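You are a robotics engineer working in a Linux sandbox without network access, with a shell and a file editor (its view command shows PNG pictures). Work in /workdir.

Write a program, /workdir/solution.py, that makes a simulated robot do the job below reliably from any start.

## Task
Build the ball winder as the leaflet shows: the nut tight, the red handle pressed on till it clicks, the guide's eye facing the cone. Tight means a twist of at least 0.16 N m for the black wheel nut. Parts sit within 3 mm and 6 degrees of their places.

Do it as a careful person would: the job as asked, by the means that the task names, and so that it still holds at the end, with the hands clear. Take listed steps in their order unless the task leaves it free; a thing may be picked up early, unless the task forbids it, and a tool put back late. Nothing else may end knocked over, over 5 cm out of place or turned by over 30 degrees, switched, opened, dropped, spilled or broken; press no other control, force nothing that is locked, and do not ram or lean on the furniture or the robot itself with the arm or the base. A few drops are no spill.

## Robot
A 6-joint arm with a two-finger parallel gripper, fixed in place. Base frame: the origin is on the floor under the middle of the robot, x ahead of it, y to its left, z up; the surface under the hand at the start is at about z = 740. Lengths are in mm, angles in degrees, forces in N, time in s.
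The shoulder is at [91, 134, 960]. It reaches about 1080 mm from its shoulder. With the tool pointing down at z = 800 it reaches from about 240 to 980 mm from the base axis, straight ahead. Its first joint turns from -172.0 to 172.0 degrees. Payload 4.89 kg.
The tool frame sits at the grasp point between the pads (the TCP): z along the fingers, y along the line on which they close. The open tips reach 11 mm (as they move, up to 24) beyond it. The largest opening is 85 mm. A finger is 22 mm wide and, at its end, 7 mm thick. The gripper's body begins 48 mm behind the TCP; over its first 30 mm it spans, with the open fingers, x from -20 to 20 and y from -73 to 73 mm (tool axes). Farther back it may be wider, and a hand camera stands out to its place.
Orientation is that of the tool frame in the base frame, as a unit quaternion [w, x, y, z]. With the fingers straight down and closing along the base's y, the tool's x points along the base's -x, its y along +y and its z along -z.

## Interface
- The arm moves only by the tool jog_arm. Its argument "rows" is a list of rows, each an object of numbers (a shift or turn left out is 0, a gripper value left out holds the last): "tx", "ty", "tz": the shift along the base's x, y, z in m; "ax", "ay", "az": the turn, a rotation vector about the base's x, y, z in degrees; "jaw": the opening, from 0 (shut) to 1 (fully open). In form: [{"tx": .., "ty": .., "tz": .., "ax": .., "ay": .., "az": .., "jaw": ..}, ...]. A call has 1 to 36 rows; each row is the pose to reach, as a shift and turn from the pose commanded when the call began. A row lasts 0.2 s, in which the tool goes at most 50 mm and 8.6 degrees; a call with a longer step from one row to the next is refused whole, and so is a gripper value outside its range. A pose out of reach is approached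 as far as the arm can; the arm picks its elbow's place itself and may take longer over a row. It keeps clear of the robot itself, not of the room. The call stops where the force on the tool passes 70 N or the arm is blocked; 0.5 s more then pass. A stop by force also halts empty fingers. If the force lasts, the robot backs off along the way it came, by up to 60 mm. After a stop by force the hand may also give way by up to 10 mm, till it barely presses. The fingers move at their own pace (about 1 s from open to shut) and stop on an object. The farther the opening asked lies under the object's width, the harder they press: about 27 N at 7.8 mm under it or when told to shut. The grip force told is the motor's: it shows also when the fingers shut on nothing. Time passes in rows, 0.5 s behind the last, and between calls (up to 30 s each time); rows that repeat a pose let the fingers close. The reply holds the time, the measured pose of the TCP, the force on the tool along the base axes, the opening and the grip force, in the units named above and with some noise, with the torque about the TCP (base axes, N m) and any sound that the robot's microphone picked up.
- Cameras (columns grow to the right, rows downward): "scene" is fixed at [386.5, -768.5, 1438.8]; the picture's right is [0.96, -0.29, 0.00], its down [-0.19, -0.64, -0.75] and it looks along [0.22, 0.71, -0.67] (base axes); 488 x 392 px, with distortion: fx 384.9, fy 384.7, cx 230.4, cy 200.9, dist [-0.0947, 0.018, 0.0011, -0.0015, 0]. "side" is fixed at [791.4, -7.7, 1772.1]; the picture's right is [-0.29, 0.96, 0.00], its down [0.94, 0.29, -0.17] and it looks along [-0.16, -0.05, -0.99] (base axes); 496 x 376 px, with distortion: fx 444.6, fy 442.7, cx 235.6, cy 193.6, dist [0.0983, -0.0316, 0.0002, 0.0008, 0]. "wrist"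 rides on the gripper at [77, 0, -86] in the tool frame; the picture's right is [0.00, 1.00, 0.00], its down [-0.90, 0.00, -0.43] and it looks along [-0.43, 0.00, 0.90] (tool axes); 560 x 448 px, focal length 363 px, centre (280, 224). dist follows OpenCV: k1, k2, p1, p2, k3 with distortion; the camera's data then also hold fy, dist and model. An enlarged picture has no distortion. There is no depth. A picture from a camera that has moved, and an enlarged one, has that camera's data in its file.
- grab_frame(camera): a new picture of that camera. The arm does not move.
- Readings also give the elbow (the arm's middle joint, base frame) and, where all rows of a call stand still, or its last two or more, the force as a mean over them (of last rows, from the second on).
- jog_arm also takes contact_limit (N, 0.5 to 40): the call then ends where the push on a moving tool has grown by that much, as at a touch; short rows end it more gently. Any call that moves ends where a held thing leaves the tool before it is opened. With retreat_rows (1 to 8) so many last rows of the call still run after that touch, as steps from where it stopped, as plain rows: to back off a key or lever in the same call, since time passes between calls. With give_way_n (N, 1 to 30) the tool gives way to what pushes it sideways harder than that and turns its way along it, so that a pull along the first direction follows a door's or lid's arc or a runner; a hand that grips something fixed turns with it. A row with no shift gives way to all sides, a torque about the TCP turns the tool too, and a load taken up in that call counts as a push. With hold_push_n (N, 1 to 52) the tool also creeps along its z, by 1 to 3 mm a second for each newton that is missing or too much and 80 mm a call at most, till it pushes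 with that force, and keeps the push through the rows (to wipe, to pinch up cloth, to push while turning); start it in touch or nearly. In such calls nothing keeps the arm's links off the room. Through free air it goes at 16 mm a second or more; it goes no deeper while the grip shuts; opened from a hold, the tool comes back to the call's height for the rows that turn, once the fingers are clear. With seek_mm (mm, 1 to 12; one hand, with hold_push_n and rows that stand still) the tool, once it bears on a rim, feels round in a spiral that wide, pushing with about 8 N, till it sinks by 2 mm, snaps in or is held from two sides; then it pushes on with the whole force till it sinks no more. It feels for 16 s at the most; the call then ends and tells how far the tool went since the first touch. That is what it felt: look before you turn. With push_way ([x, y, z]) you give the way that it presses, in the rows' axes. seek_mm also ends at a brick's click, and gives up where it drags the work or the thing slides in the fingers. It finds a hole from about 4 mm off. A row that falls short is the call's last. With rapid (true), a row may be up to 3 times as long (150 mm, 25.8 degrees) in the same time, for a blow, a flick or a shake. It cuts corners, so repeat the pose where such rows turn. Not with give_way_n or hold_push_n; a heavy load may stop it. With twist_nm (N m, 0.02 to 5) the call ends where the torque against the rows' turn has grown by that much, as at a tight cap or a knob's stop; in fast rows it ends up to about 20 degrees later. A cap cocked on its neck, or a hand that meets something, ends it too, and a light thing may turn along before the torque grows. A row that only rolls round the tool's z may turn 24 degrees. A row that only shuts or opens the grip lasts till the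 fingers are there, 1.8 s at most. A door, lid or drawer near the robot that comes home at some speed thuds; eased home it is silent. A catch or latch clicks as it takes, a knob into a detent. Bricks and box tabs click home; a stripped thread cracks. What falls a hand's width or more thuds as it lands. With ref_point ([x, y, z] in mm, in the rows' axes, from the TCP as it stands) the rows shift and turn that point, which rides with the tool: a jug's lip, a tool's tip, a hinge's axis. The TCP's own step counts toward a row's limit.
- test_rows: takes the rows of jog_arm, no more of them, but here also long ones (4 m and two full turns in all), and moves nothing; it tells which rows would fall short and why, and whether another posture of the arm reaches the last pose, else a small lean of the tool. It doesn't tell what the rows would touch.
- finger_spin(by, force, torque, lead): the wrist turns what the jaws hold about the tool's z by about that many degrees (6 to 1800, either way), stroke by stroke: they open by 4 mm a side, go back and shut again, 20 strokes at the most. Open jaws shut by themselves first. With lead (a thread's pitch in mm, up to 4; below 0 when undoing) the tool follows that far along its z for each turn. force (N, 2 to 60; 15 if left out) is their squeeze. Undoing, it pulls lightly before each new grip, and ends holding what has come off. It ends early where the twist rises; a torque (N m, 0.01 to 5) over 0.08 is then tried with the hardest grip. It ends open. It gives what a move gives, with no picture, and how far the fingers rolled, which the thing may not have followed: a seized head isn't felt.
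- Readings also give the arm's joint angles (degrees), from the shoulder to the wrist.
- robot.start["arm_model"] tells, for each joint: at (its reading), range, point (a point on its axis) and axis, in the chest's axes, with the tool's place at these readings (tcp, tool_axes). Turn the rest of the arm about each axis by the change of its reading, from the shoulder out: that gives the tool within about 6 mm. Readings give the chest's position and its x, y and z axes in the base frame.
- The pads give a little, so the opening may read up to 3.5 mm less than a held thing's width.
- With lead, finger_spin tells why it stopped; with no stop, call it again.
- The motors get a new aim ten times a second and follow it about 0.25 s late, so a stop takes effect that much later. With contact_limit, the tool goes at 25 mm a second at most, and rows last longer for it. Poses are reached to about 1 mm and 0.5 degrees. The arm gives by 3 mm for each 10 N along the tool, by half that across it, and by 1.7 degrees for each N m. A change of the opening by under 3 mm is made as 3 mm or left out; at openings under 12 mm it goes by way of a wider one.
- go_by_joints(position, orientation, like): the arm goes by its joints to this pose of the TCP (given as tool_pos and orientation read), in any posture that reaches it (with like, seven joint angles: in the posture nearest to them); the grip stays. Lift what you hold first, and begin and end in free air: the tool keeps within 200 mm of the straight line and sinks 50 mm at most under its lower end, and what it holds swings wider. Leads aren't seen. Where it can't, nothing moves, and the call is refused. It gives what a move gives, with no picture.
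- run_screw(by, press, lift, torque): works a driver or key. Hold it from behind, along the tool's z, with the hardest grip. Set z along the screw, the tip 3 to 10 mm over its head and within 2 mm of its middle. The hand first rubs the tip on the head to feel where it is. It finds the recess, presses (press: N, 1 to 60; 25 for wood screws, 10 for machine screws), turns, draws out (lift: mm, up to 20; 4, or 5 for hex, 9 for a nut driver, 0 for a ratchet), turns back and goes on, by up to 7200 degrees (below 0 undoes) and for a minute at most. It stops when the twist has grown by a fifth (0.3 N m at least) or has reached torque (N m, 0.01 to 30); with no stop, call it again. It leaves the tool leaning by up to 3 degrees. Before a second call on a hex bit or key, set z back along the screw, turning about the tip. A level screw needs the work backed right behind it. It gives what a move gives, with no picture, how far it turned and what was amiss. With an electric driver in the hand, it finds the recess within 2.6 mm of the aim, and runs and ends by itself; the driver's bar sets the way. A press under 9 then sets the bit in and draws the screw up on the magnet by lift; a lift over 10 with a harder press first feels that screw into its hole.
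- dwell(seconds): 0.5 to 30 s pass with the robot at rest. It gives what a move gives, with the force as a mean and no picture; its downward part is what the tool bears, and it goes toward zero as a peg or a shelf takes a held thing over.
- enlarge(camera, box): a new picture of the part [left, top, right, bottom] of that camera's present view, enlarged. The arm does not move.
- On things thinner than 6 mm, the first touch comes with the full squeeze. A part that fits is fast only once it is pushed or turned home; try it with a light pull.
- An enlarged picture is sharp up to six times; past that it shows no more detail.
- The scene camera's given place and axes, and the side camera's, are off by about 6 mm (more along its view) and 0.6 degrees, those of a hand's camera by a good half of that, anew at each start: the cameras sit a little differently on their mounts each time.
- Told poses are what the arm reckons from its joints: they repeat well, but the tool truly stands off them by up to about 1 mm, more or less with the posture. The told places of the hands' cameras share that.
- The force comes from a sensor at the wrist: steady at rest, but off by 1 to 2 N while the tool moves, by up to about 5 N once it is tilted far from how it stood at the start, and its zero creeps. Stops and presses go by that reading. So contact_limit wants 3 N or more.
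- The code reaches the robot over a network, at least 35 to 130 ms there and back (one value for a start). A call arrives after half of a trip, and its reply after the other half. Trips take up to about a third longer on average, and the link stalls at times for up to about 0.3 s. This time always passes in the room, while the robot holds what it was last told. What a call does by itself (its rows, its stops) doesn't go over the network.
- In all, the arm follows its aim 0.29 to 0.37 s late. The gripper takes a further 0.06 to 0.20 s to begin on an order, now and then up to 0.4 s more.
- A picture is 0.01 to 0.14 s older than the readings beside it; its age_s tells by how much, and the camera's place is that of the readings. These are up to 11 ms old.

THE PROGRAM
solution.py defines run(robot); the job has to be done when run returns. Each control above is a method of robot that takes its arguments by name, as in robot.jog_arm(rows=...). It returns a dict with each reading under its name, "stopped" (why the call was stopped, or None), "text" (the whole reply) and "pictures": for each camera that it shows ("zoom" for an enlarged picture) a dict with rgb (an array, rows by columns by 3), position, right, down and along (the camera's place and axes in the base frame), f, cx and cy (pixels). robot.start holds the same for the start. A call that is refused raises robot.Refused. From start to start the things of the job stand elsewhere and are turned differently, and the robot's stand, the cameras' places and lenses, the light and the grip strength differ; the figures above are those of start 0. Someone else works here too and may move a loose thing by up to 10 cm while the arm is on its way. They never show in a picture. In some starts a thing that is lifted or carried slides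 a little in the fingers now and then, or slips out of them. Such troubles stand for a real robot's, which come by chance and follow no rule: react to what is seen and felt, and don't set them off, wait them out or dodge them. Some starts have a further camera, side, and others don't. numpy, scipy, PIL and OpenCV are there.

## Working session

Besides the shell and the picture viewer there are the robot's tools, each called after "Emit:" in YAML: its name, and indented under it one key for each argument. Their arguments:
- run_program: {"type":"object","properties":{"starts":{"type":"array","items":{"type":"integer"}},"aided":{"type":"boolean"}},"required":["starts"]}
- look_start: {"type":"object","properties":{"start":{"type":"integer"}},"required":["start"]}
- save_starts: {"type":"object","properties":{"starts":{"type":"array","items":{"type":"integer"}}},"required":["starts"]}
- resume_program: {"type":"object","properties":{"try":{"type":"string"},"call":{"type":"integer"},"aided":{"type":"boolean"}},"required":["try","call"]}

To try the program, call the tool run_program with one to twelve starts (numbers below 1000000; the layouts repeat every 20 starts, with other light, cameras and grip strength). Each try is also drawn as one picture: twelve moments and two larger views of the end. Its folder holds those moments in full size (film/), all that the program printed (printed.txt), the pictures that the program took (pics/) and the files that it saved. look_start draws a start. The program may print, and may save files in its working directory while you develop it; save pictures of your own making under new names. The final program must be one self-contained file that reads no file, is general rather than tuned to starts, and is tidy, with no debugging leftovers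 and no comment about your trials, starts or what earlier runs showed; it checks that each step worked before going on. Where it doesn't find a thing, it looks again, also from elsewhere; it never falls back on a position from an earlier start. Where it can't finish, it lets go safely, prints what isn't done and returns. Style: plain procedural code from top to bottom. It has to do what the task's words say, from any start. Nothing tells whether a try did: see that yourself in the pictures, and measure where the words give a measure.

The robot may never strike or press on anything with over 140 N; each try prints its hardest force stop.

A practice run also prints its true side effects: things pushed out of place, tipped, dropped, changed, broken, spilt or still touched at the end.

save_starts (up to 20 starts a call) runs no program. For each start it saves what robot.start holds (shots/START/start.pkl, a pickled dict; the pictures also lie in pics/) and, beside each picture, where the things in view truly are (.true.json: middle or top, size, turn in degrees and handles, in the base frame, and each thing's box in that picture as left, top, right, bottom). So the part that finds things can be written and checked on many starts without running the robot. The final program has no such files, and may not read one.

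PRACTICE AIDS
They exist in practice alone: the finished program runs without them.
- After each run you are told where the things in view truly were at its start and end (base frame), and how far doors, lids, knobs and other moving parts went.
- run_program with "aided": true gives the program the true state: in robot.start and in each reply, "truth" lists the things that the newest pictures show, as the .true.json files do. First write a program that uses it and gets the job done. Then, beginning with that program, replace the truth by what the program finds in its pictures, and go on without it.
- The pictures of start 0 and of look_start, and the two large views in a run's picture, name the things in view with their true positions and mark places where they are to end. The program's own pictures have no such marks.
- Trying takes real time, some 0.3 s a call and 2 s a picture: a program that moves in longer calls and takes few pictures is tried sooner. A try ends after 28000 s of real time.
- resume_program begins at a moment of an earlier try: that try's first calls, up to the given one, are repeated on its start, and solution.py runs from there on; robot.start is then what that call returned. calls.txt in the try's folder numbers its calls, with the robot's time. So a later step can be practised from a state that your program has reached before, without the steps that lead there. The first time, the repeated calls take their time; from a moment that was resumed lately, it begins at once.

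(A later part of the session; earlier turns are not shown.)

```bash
def slide(world, goal, pace=25.0):
    """Straight move through free air."""
    if follow(world, straight(world["aim"], goal, pace))["stopped"]:
        raise Trouble("the move was stopped: " + world["reply"]["stopped"])


def feel(world, goal, limit, pace=3.0, **options):
    """Straight move that ends at a touch; tells whether it touched."""
    poses = straight(world["aim"], goal, pace, eased=False)
    return bool(follow(world, poses, contact_limit=limit, **options)["stopped"])


def route(world, goal):
    """Rows' poses up, across and down to the goal, at the least height that is clear; None if there is none."""
    start, held = world["aim"], world["held"]
    things = obstacles(world)
    load = None if held is None else placed(held["grip"], filling(SHAPES[held["kind"]]))
    ends = [min(clearance(world, pose, world["width"], things, load)) for pose in (start, goal)]
    wanted = min(18.0, max(ends[0], 6.0) - 1, ends[1] - 1)
    for height in np.arange(min(start[2, 3], goal[2, 3]), world["bench"] + 520, 20.0):
        first, last = (shift(z=max(height - pose[2, 3], 0)) @ pose for pose in (start, goal))
        across = swing(first, last, 45.0 if held is None else 35.0)
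        if all(min(clearance(world, pose, world["width"], things, load)) >= wanted for pose in across):
            rise = straight(start, first) if first[2, 3] > start[2, 3] + 0.1 else []
            return rise + across + (straight(last, goal) if last[2, 3] > goal[2, 3] + 0.1 else [])
    return None


def travel(world, goal):
    poses = route(world, goal)
    if poses is None:
        middle = (world["aim"][:3, 3] + goal[:3, 3]) / 2 - SHOULDER
        position = SHOULDER + [*(middle[:2] * 560 / np.hypot(*middle[:2])), world["bench"] + 330 - SHOULDER[2]]
        poses = route(world, rolled_tool(position, -Z, (wrist_roll(world["aim"]) + wrist_roll(goal)) / 2))
        if poses is not None and not follow(world, poses)["stopped"]:
            poses = route(world, goal)
    if poses is None:
        raise Trouble("no clear way for the hand")
    if follow(world, poses)["stopped"]:
        raise Trouble("the move was stopped: " + world["reply"]["stopped"])


def set_jaw(world, width):
    aim = world["aim"]
    note(world, world["robot"].jog_arm(rows=[{"jaw": float(np.clip(width / OPEN, 0, 1))}]), aim)


E
cat > src/e_see.py <<'E'
# ---------------------------------------------------------------- looking


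def make_view(world, picture, on_hand):
    rgb, f = picture["rgb"], picture["f"]
    middle = np.array([picture["cx"], picture["cy"]]) - 0.5
    if "dist" in picture:
        lens = np.array([[f, 0, middle[0]], [0, picture.get("fy", f), middle[1]], [0, 0, 1]])
        plain = np.array([[f, 0, middle[0]], [0, f, middle[1]], [0, 0, 1]])
        rgb = cv2.undistort(rgb, lens, np.asarray(picture["dist"], float), None, plain)
    told = shift(*picture["position"])
    told[:3, :3] = Rotation.from_matrix(np.column_stack([picture[k] for k in ("right", "down", "along")])).as_matrix()
    view = {"rgb": rgb, "f": f, "middle": middle, "size": np.array(rgb.shape[1::-1]), "told": told, "eye": told,
            "lab": cv2.cvtColor(rgb.astype(np.float32) / 255, cv2.COLOR_RGB2Lab) * np.float32([1, 1.5, 1.5]),
            "slopes": {}, "covers": []}
    if on_hand:
        view["eye"] = told @ world["mount"]
        view["tool"] = told @ inverse(CAMERA)
        view["tool"][:3, 3] = world["tool"][:3, 3]
        view["covers"] = [(finger_shape(world["width"]), inverse(view["eye"]) @ view["tool"], world["blur"])]
    return view


def picture(world, camera="wrist"):
    return make_view(world, world["robot"].grab_frame(camera=camera)["pictures"][camera], camera == "wrist")


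def close_up(world, points, margin):
    """An enlarged picture from the hand that holds these points (base frame) and a margin (mm) round them."""
    lens = world["lens"]
    ahead = carry(inverse(world["tool"] @ world["camera"]), points)
    place = pixels(lens, ahead)
    half = np.ptp(place, axis=0) / 2 + margin * lens["f"] / max(ahead[:, 2].min(), 50.0)
    half = max((half / lens["size"]).max(), 0.1) * lens["size"]
    if half[0] > 0.42 * lens["size"][0]:
        return picture(world)
    centre = np.clip((place.min(0) + place.max(0)) / 2, half, lens["size"] - half)
    box = [float(value) for value in (*(centre - half), *(centre + half))]
    return make_view(world, world["robot"].enlarge(camera="wrist", box=box)["pictures"]["zoom"], True)


def look_from(world, point, distance, slants=(25.5, 12, 0, 38, 50), headings=None):
    """Bring the hand's camera to where it looks at the point, slanted by the first angle that can be reached."""
    things, choices = obstacles(world), []
    for rank, slant in enumerate(slants):
        for heading in np.arange(0, 360, 15.0) if headings is None else headings:
            tool = turn(heading * Z) @ turn((25.5 - slant) * Y) @ DOWN
            tool[:3, 3] = point - carry(tool @ CAMERA, distance * Z)
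            effort = 400 * rank + abs(wrist_roll(tool) - wrist_roll(world["aim"]))
            choices.append((effort + 0.3 * abs(wrist_roll(tool)), tool))
    for _, tool in sorted(choices, key=lambda choice: choice[0]):
        if min(clearance(world, tool, world["width"], things)) > 25:
            travel(world, tool)
            return True
    return False


def on_level(view, place, height):
    """The point at this height that a pixel shows."""
    ray = np.append((np.asarray(place) - view["middle"]) / view["f"], 1.0) @ view["eye"][:3, :3].T
    return view["eye"][:3, 3] + ray * (height - view["eye"][2, 3]) / min(ray[2], -1e-3)


def silhouette(view, thing, pose, corner=(0, 0), size=None):
    """Mask of a thing at a pose in the camera's frame."""
    width, height = view["size"] if size is None else size
    mask = np.zeros((height, width), np.uint8)
    ahead = carry(pose, thing["points"])
    flat = np.clip(pixels(view, ahead) - corner, -8000, 8000)
    for span in thing["solids"]:
        if (ahead[span, 2] > 1).any():
            cv2.fillConvexPoly(mask, cv2.convexHull((flat[span] * 8).astype(np.int32)), 1, shift=3)
    return mask


def grown(mask, radius):
    side = 2 * int(np.ceil(radius)) + 1
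    return cv2.dilate(mask.astype(np.uint8), cv2.getStructuringElement(cv2.MORPH_ELLIPSE, (side, side)))


def colour_maps(view):
    """For each colour of the kit, how likely each pixel has it."""
    if "colours" not in view:
        logs = np.log(cv2.GaussianBlur(view["rgb"].astype(np.float32), (0, 0), 0.7) + 4)
        tones = np.dstack([logs[..., 0] - logs[..., 1], logs[..., 2] - logs[..., 1], logs[..., 1]])
        green = (tones[..., 0] < 0.03) & (tones[..., 1] < -0.1) & (tones[..., 2] > 3.6)
        bench = np.median(tones[green], axis=0) if green.sum() > 200 else np.float32([-0.06, -0.3, 4.9])
        odds = {name: sum(np.exp(-0.5 * np.minimum((((tones - bench - mean) / spread) ** 2).sum(2), 60))
                          for mean, spread in modes) for name, modes in COLOURS.items()}
        total = sum(odds.values()) + 1e-4
        view["colours"] = {name: (value / total).astype(np.float32) for name, value in odds.items()}
    return view["colours"]


def bench_area(view):
    """Mask of the bench top, with all that stands on it."""
    green = cv2.morphologyEx((colour_maps(view)["bench"] > 0.5).astype(np.uint8), cv2.MORPH_OPEN, np.ones((5, 5)))
    count, labels, stats, _ = cv2.connectedComponentsWithStats(green)
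    area = np.zeros_like(green)
    if count > 1:
        large = np.isin(labels, 1 + np.flatnonzero(stats[1:, 4] > 0.1 * stats[1:, 4].max()))
        cv2.fillConvexPoly(area, cv2.convexHull(cv2.findNonZero(large.astype(np.uint8))), 1)
    return area


def blobs(view, mask, height, least_area):
    """Middles (base frame, at this height) of the mask's patches of at least that many square mm, largest first."""
    mask = cv2.morphologyEx(mask.astype(np.uint8), cv2.MORPH_OPEN, np.ones((3, 3)))
    count, _, stats, centres = cv2.connectedComponentsWithStats(mask)
    found = []
    for k in 1 + np.argsort(-stats[1:count, 4]):
        point = on_level(view, centres[k], height)
        if stats[k, 4] * (carry(inverse(view["eye"]), point)[2] / view["f"]) ** 2 > least_area:
            found.append(point)
    return found


def match(view, thing, pose, likely, known, reach):
    """Shift a thing on its level, by up to reach mm, to where it best covers the likely pixels; pose and score."""
    seen = inverse(view["eye"]) @ pose
    centre = carry(seen, thing["middle"])
    if centre[2] < 60:
        return pose, 0.0
    scale = view["f"] / centre[2]
    band, reach = max(2.0, 4 * scale), int(reach * scale) + 2
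    flat = pixels(view, carry(seen, thing["points"]))
    corner = np.floor(flat.min(0) - band - 1).astype(int)
    size = np.minimum(np.ceil(flat.max(0) + band + 1).astype(int) - corner, 900)
    inside = silhouette(view, thing, seen, corner, size)
    around = grown(inside, band) - inside
    window = np.float32([[1, 0, reach - corner[0]], [0, 1, reach - corner[1]]])
    likely, known = (cv2.warpAffine(np.float32(image), window, tuple(int(n) for n in size + 2 * reach))
                     for image in (likely * known, known))
    means = []
    for mask in (np.float32(inside), np.float32(around)):
        weight = cv2.matchTemplate(known, mask, cv2.TM_CCORR)
        means.append(cv2.matchTemplate(likely, mask, cv2.TM_CCORR) / np.maximum(weight, 0.7 * mask.sum() + 1))
    _, score, _, best = cv2.minMaxLoc(means[0] - means[1])
    middle = carry(pose, thing["middle"])
    return shift(*on_level(view, pixels(view, centre) + best - reach, middle[2]) - middle) @ pose, score


def resting(thing, attitude, point, level):
    """Pose of a thing with this attitude, its middle over the point, lying on the level."""
    middle = carry(attitude, thing["middle"])
    return shift(point[0] - middle[0], point[1] - middle[1], level - carry(attitude, thing["points"])[:, 2].min()) @ attitude


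def best_match(view, thing, attitudes, point, level, likely, known, reach):
    pose, _ = max((match(view, thing, resting(thing, attitude, point, level), likely, known, reach)
                   for attitude in attitudes), key=lambda result: result[1])
    return match(view, thing, pose, likely, known, 6)


def unhidden(view, things=()):
    """Mask of the pixels that neither the fingers nor the given things take up."""
    covers = [(thing, pose) for thing, pose, _ in view["covers"]]
    covers += [(thing, inverse(view["eye"]) @ pose) for thing, pose in things]
    mask = np.zeros(view["size"][::-1], np.uint8)
    for k, (thing, pose) in enumerate(covers):
        mask |= grown(silhouette(view, thing, pose), 14 if k < len(view["covers"]) else 2)
    return 1 - mask


def spot_board(world, view):
    """Rough pose of the board in a picture, or None; which end is which stays open."""
    likely, known = colour_maps(view)["teak"] + colour_maps(view)["walnut"], unhidden(view)
    attitudes = [turn(heading * Z) for heading in range(0, 180, 6)]
    results = [best_match(view, BOARD, attitudes, point, world["bench"], likely, known, 60)
               for point in blobs(view, (likely > 0.5) * bench_area(view) * known, world["bench"] + 15, 6000)[:4]]
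    pose, score = max(results, key=lambda result: result[1], default=(None, 0.0))
    return pose if score > 0.5 else None


E
cat > dev/devlib.py <<'E'
import pickle, time, os
np.set_printoptions(precision=2, suppress=True, linewidth=200)
_LOG = []
_mv = make_view
def make_view(world, picture, on_hand):
    v = _mv(world, picture, on_hand)
    import inspect
    tag = '/'.join(f.function for f in inspect.stack()[1:4] if f.function not in ('picture', 'close_up', '<module>'))
    v['n'] = len(_LOG)
    _LOG.append(dict(picture, tag=tag, on_hand=on_hand, world=pickle.loads(pickle.dumps({k: w for k, w in world.items() if k not in ('robot', 'reply', 'lens')})), t=world['reply']['t']))
    return v
def dump():
    pickle.dump(_LOG, open('shots.pkl', 'wb'))
def brief(T):
    return '[%.2f %.2f %.2f | yaw %.1f tilt %.1f>%.0f]' % (*T[:3, 3], bearing(T[:3, 0]), angle_between(T[:3, 2], Z), bearing(T[:3, 2]))
E
cat > src/f_world.py <<'E'
def new_world(robot):
    lens = robot.start["pictures"]["wrist"]
    world = {"robot": robot, "bench": 740.0, "mount": np.eye(4), "camera": CAMERA, "blur": 5.0, "board": None,
             "leaflet": None, "loose": [], "built": {}, "held": None,
             "lens": {"f": lens["f"], "middle": np.array([lens["cx"], lens["cy"]]),
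                      "size": np.array(lens["rgb"].shape[1::-1])}}
    note(world, robot.start)
    return world


E
sed -i '1i import functools\n' src/a_geom.py
cat > dev/load.py <<'E'
import glob,pickle,json,sys,time
for f in sorted(glob.glob('/workdir/src/*.py')): exec(compile(open(f).read(),f,'exec'))
from PIL import Image
np.set_printoptions(precision=2,suppress=True,linewidth=200)
class Fake:
    def __init__(s,start): s.start=start
def brief(T):
    return '[%.2f %.2f %.2f | yaw %.1f tilt %.1f>%.0f]' % (*T[:3, 3], bearing(T[:3, 0]), angle_between(T[:3, 2], Z), bearing(T[:3, 2]))
def mont(ims,cols=4,w=500,name='m'):
    h=w*4//5; ims=[cv2.resize(i,(w,h),interpolation=cv2.INTER_AREA) for i in ims]
    while len(ims)%cols: ims.append(np.zeros((h,w,3),np.uint8))
    Image.fromarray(np.vstack([np.hstack(ims[i:i+cols]) for i in range(0,len(ims),cols)])).save(f'/workdir/pics/{name}.png')
def draw(im,view,thing,pose,col=(0,255,255),others=()):
    P=inverse(view['eye'])@pose
    pts,n=outline(thing,P,view,view['covers']+[(o,inverse(view['eye'])@a,.6) for o,a in others])
    for q in pixels(view,carry(P,pts))[::2]: cv2.circle(im,tuple((q*16).astype(int).tolist()),9,col,-1,cv2.LINE_AA,4)
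def truths(s):
    seen={}
    for f in glob.glob(f'/workdir/shots/{s%20}/pics/*.true.json'):
        for t in json.load(open(f))['things']: seen[(t['name'],tuple(t['centre']))]=t
    return list(seen.values())
def label(im,t): cv2.putText(im,str(t),(5,20),0,.65,(255,255,0),2); return im
E
cat > dev/o_board.py <<'E'
exec(open('/workdir/dev/load.py').read())
for s in range(20):
    d=pickle.load(open(f'shots/{s}/start.pkl','rb')); w=new_world(Fake(d)); out=[]
    t=time.time()
    for cam in ('scene','side'):
        v=make_view(w,d['pictures'][cam],False); p=spot_board(w,v); out.append(None if p is None else brief(p)[:32])
    print(s,out,'roll %.1f %.1f'%(wrist_roll(w['tool']),d['joint angles'][6]),round(time.time()-t,1), np.abs(w['tool']@CAMERA-make_view(w,d['pictures']['wrist'],True)['told'])[:3,:3].max().round(4), (arm_beads(w['tool'])[-1,:3]-d['elbow']))
E
python3 dev/o_board.py
```

```text
0 ['[720.41 -46.63 757.30 | yaw 0.0 ', '[741.56 -57.67 757.30 | yaw 0.0 '] roll -13.1 -13.1 0.5 0.0004 [ 0.55 -0.51 -0.04]
1 ['[786.81 -14.51 757.30 | yaw 0.0 ', '[784.22 -16.99 757.30 | yaw 0.0 '] roll 22.2 22.2 0.4 0.0022 [0.07 0.39 0.01]
2 ['[823.03 14.16 757.30 | yaw 0.0 t', '[837.12 34.68 757.30 | yaw 0.0 t'] roll 6.9 7.0 0.4 0.0006 [ 0.28 -0.01 -0.1 ]
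3 ['[743.67 85.88 757.30 | yaw 0.0 t', '[740.36 84.29 757.30 | yaw 0.0 t'] roll -35.8 -35.8 0.4 0.0007 [-0.13 -0.37 -0.  ]
4 ['[784.37 40.95 757.30 | yaw 0.0 t', '[778.20 33.46 757.30 | yaw 0.0 t'] roll -51.7 -51.7 0.4 0.0003 [ 0.05 -0.23  0.53]
5 ['[766.49 78.55 757.30 | yaw 0.0 t', '[782.55 42.15 757.30 | yaw 0.0 t'] roll -0.9 -0.9 0.4 0.0025 [ 0.32 -0.35 -0.25]
6 ['[697.18 -68.07 757.30 | yaw 0.0 ', '[684.92 -59.39 757.30 | yaw 0.0 '] roll -32.5 -32.5 0.4 0.0008 [ 0.04  0.11 -0.22]
7 ['[667.74 -50.42 757.30 | yaw 0.0 ', '[685.74 -60.38 757.30 | yaw 0.0 '] roll -55.0 -55.0 0.4 0.0012 [-0.25 -0.17  0.25]
8 ['[698.85 -36.09 757.30 | yaw 0.0 ', '[687.76 -17.10 757.30 | yaw 0.0 '] roll -42.9 -42.8 0.4 0.0027 [-0.58  0.73 -0.4 ]
9 ['[776.72 30.20 757.30 | yaw 0.0 t', '[788.74 37.35 757.30 | yaw 0.0 t'] roll -26.0 -26.0 0.4 0.0007 [-0.18  0.29  0.09]
10 ['[678.92 -10.37 757.30 | yaw 0.0 ', '[682.91 -12.30 757.30 | yaw 0.0 '] roll -69.4 -69.5 0.4 0.0013 [ 0.17  0.56 -0.19]
11 ['[787.73 -61.42 757.30 | yaw 0.0 ', '[782.75 -70.13 757.30 | yaw 0.0 '] roll -53.3 -53.3 0.4 0.001 [-0.16 -0.31  0.6 ]
12 ['[779.66 22.35 757.30 | yaw 0.0 t', '[792.87 -4.41 757.30 | yaw 0.0 t'] roll 4.4 4.3 0.5 0.0029 [-0.04  0.37 -0.04]
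13 ['[751.02 -7.23 757.30 | yaw 0.0 t', '[728.42 -11.01 757.30 | yaw 0.0 '] roll -48.5 -48.4 0.4 0.0008 [ 0.61 -0.63  0.37]
14 ['[306.99 716.04 757.30 | yaw 42.0', '[328.41 721.73 757.30 | yaw 48.0'] roll 35.9 35.9 0.4 0.0004 [ 0.25 -0.34  0.1 ]
15 ['[693.73 -44.70 757.30 | yaw 0.0 ', '[679.33 -15.01 757.30 | yaw 0.0 '] roll -57.8 -57.8 0.4 0.0026 [-0.62  0.71  0.1 ]
16 ['[730.77 -23.90 757.30 | yaw 0.0 ', '[738.11 -14.71 757.30 | yaw 0.0 '] roll -68.9 -68.9 0.4 0.0005 [ 0.28 -0.45 -0.49]
17 ['[681.62 45.59 757.30 | yaw 0.0 t', '[673.78 36.10 757.30 | yaw 0.0 t'] roll 10.0 10.0 0.4 0.0007 [ 0.93 -0.41  0.24]
18 ['[674.30 -4.46 757.30 | yaw 0.0 t', '[682.90 -10.61 757.30 | yaw 0.0 '] roll -50.5 -50.6 0.4 0.0016 [-0.07 -0.67 -0.02]
19 ['[834.93 -1.37 757.30 | yaw 0.0 t', '[837.09 -14.80 757.30 | yaw 0.0 '] roll -60.3 -60.3 0.4 0.0007 [ 0.68 -0.49  0.1 ]
```

```bash
cd /workdir; ls; ls src dev; wc -l src/*.py; cat src/a_geom.py src/b_kit.py
```

```text
dev
pics
runs
shots
solution.py
src
start0
dev:
c_fit_old.py
col1.py
dev_sheet.py
dev_truth.py
devlib.py
fitdev.py
handm.py
lib0.py
load.py
m_base.py
m_f.py
m_parts.py
mont.py
o_board.py
rect.py
t1.py
t2.py
t3.py
t4.py

src:
a_geom.py
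b_kit.py
c_fit.py
d_arm.py
e_see.py
f_world.py
   94 src/a_geom.py
  104 src/b_kit.py
  156 src/c_fit.py
  250 src/d_arm.py
  174 src/e_see.py
   10 src/f_world.py
  788 total
import functools

import cv2
import numpy as np
from scipy.spatial import ConvexHull
from scipy.spatial.transform import Rotation

# ---------------------------------------------------------------- frames

X, Y, Z = np.eye(3)


def shift(x=0.0, y=0.0, z=0.0):
    frame = np.eye(4)
    frame[:3, 3] = x, y, z
    return frame


def turn(vector):
    """Frame turned by a rotation vector in degrees."""
    frame = np.eye(4)
    frame[:3, :3] = cv2.Rodrigues(np.radians(np.asarray(vector, float)))[0]
    return frame


def nudge(six):
    return shift(*six[:3]) @ turn(six[3:6])


def inverse(frame):
    result = np.eye(4)
    result[:3, :3] = frame[:3, :3].T
    result[:3, 3] = -frame[:3, :3].T @ frame[:3, 3]
    return result


def carry(frame, points):
    return np.asarray(points, float) @ frame[:3, :3].T + frame[:3, 3]


def turn_between(a, b):
    """Rotation vector (degrees, base axes) that takes frame a to frame b."""
    return Rotation.from_matrix(b[:3, :3] @ a[:3, :3].T).as_rotvec(degrees=True)


def bearing(vector):
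    return float(np.degrees(np.arctan2(vector[1], vector[0])))


def wrap(angle):
    return (angle + 180.0) % 360.0 - 180.0


def angle_between(a, b):
    return float(np.degrees(np.arccos(np.clip(a @ b / np.linalg.norm(a) / np.linalg.norm(b), -1, 1))))


# ---------------------------------------------------------------- shapes


def ring(radius, z, x=0.0, y=0.0, corners=40):
    a = np.arange(corners) * 2 * np.pi / corners
    return np.stack([x + radius * np.cos(a), y + radius * np.sin(a), np.full(corners, float(z))], 1)


def lathe(profile, x=0.0, y=0.0, corners=40):
    return np.vstack([ring(radius, z, x, y, corners) for radius, z in profile])


def oblong(x0, x1, y0, y1, z):
    return np.array([[x0, y0, z], [x1, y0, z], [x1, y1, z], [x0, y1, z]], float)


def block(x0, x1, y0, y1, z0, z1):
    return np.vstack([oblong(x0, x1, y0, y1, z0), oblong(x0, x1, y0, y1, z1)])


def shape(solids, rims=()):
    """A thing as convex solids, plus closed lines that show on its faces."""
    pieces = list(solids) + list(rims)
    ends = np.cumsum([0] + [len(p) for p in pieces])
    spans = [np.arange(a, b) for a, b in zip(ends, ends[1:])]
    points = np.vstack(pieces)
    middle = (points.min(0) + points.max(0)) / 2
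    return {"points": points, "solids": spans[:len(solids)], "rims": spans[len(solids):],
            "faces": [np.unique(ConvexHull(s).equations.round(5), axis=0) for s in solids],
            "middle": middle, "radius": np.linalg.norm(points - middle, axis=1).max()}


def distances(thing, points):
    """Distance of each point (thing's frame) from the thing; negative inside."""
    return np.min([(points @ faces[:, :3].T + faces[:, 3]).max(1) for faces in thing["faces"]], axis=0)


# ---------------------------------------------------------------- the kit
# A part's frame sits in the middle of its underside, z up its axis.  The board's frame sits in the
# middle of its top face, y pointing from the wheel's pin to the guide's socket.

BOARD_HEIGHT = 18.0
WHEEL_PIN, SPINDLE_PIN, SOCKET = -55.2, 33.6, 117.05
SLANT = shift(z=42) @ turn(20 * Y)
CRANK = shift(42, 0, 13)


def slanted_rim(radius):
    rim = ring(radius, 0)
    rim[:, 2] = SLANT[2, 3] - rim[:, 0] * SLANT[0, 2] / SLANT[2, 2]
    return rim


def eye_ring():
    loops = [ring(11.55 + 2.65 * np.cos(a), 2.65 * np.sin(a), corners=28) for a in np.radians([-90, -45, 0, 45, 90])]
    return carry(shift(z=95.5) @ turn(90 * Y), np.vstack(loops))


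BOARD = shape(
    [block(-60, 60, -140.2, 140.2, -BOARD_HEIGHT + 0.7, -1),
     lathe([(4.95, 0), (4.95, 33), (4, 33.9)], y=SPINDLE_PIN, corners=20),
     lathe([(4.95, 0), (4.95, 40.8), (4.5, 41.3)], y=WHEEL_PIN, corners=20),
     lathe([(3, 39), (3, 51), (2.4, 51.6)], y=WHEEL_PIN, corners=16)],
    [oblong(-60, 60, -140.2, 140.2, -1), oblong(-6.25, 6.25, SOCKET - 6.25, SOCKET + 6.25, -0.9)]
    + [ring(4.15, 0, 46.05 * a, 125.05 * b, 16) for a in (1, -1) for b in (1, -1)])
CRANK_PIN = shape([lathe([(3.9, 13), (3.9, 35.3), (3.2, 36)], x=42, corners=16)], [ring(3.2, 36, x=42, corners=16)])

SHAPES = {
    "bush": shape([lathe([(13.5, 0), (14, 0.5), (14, 9.5), (13.5, 10)])],
                  [ring(5.27, 10), ring(5.27, 0), ring(13.6, 10)]),
    "wheel": shape([lathe([(69.7, 3.3), (69.7, 13)], corners=64), lathe([(17, 0), (17, 29.6), (16.5, 30)]),
                    CRANK_PIN["points"][CRANK_PIN["solids"][0]]],
                   [ring(69.6, 13, corners=64), ring(16.8, 30), ring(17, 13), ring(5, 30)]),
    "nut": shape([lathe([(14.1, 3.3), (14.1, 13), (13, 14)]), lathe([(7, 0), (7, 5)], corners=20)],
                 [ring(3.3, 14, corners=20), ring(13, 14)]),
    "spindle": shape([np.vstack([ring(17.7, 0), slanted_rim(17.7)]),
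                      carry(SLANT, lathe([(5, 0), (5, 29), (4, 30)], corners=20))], [slanted_rim(17.7)]),
    "cone": shape([lathe([(34, 0), (34, 3)]), lathe([(19, 3), (15.5, 82.3), (13.3, 85.3)])], [ring(34, 3)]),
    "handle": shape([lathe([(10.7, 0), (11, 0.5), (11, 31)]),
                     lathe([(9, 15), (11, 29.7), (12.5, 42), (10.9, 47.8), (6.5, 50.8)])],
                    [ring(10.9, 0), ring(4.2, 0, corners=20)]),
    "guide": shape([block(-6, 6, -6, 6, 0, 15), block(-8.85, 8.85, -8.85, 8.85, 14.1, 82.4), eye_ring()]),
    "offcut": shape([block(-35, 35, -35, 35, 0, 22)], [oblong(-35, 35, -35, 35, 22)]),
    "leaflet": shape([np.vstack([oblong(0, 193, -210, 210, 0), oblong(135, 140, -210, 210, 265)])]),
}


def lying(tilt, spin=0.0):
    return turn(tilt * Y) @ turn(spin * Z)


# rests: the ways a thing can lie, the usual one first.  grip: height on the axis where the pads bear,
# and how far the finger tips reach past it.  entry: the length of travel on its pin or in its socket.
PARTS = {
    "bush": {"colours": ["brass"], "rests": [lying(0), lying(90)], "round": True,
             "width": 28, "grip": (5.0, 3.0), "entry": 34},
    "wheel": {"colours": ["beech"], "rests": [lying(0)], "round": False,
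              "width": 34, "grip": (22.0, 6.5), "entry": 41.6},
    "nut": {"colours": ["black"], "rests": [lying(0), lying(90), lying(180)], "round": True,
            "width": 28, "grip": (8.5, 4.5), "entry": 10.3},
    "spindle": {"colours": ["walnut"], "rests": [lying(0)] + [lying(90, a) for a in range(0, 360, 45)], "round": False,
                "width": 35.5, "grip": (27.0, 10.0), "entry": 24},
    "cone": {"colours": ["cream"], "rests": [lying(0), lying(103)], "round": True,
             "width": 34, "grip": (52.0, 17.0), "entry": 30},
    "handle": {"colours": ["red"], "rests": [lying(88), lying(0), lying(180)], "round": True,
               "width": 23, "grip": (30.0, 14.0), "entry": 23},
    "guide": {"colours": ["beech", "blue"], "rests": [lying(0), lying(90), lying(87, 90)], "round": False,
              "width": 18, "grip": (72.0, 8.0), "entry": 14},
    "offcut": {"colours": ["pine", "cream"], "rests": [lying(0)], "round": False},
}

# Colours as seen against the bench: log(red / green), log(blue / green), log(green); a spread for each.
COLOURS = {
    "bench": [((0, 0, -0.15), (0.03, 0.045, 0.5))],
    "brass": [((0.33, -0.55, -0.2), (0.07, 0.2, 0.4)), ((0.17, -0.28, 0.4), (0.07, 0.12, 0.3)),
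              ((0.2, -0.6, -0.6), (0.08, 0.25, 0.4))],
    "beech": [((0.34, -0.18, 0.1), (0.045, 0.07, 0.3)), ((0.25, -0.1, 0.5), (0.05, 0.07, 0.15))],
    "pine": [((0.22, 0.0, 0.25), (0.03, 0.05, 0.25))],
    "cream": [((0.14, 0.13, 0.45), (0.04, 0.07, 0.25))],
    "black": [((0.12, 0.22, -0.75), (0.04, 0.06, 0.35))],
    "walnut": [((0.4, -0.05, -0.9), (0.11, 0.15, 0.25))],
    "red": [((1.05, 0.1, -0.6), (0.18, 0.1, 0.4))],
    "blue": [((-0.2, 0.33, -0.15), (0.2, 0.09, 0.35))],
    "teak": [((0.57, -0.05, -0.25), (0.08, 0.09, 0.25))],
}

# The job in the leaflet's order: name, kind of part, place on the board.
WHEEL_SEAT = shift(0, WHEEL_PIN, 10) @ turn(-90 * Z)
SPINDLE_SEAT = shift(0, SPINDLE_PIN, 10) @ turn(90 * Z)
STEPS = [
    ("spindle's bush", "bush", shift(0, SPINDLE_PIN, 0)),
    ("wheel's bush", "bush", shift(0, WHEEL_PIN, 0)),
    ("wheel", "wheel", WHEEL_SEAT),
    ("nut", "nut", shift(0, WHEEL_PIN, 41.3)),
    ("spindle", "spindle", SPINDLE_SEAT),
    ("cone", "cone", SPINDLE_SEAT @ SLANT),
    ("handle", "handle", WHEEL_SEAT @ CRANK),
    ("guide", "guide", shift(0, SOCKET, -14) @ turn(90 * Z)),
]
```

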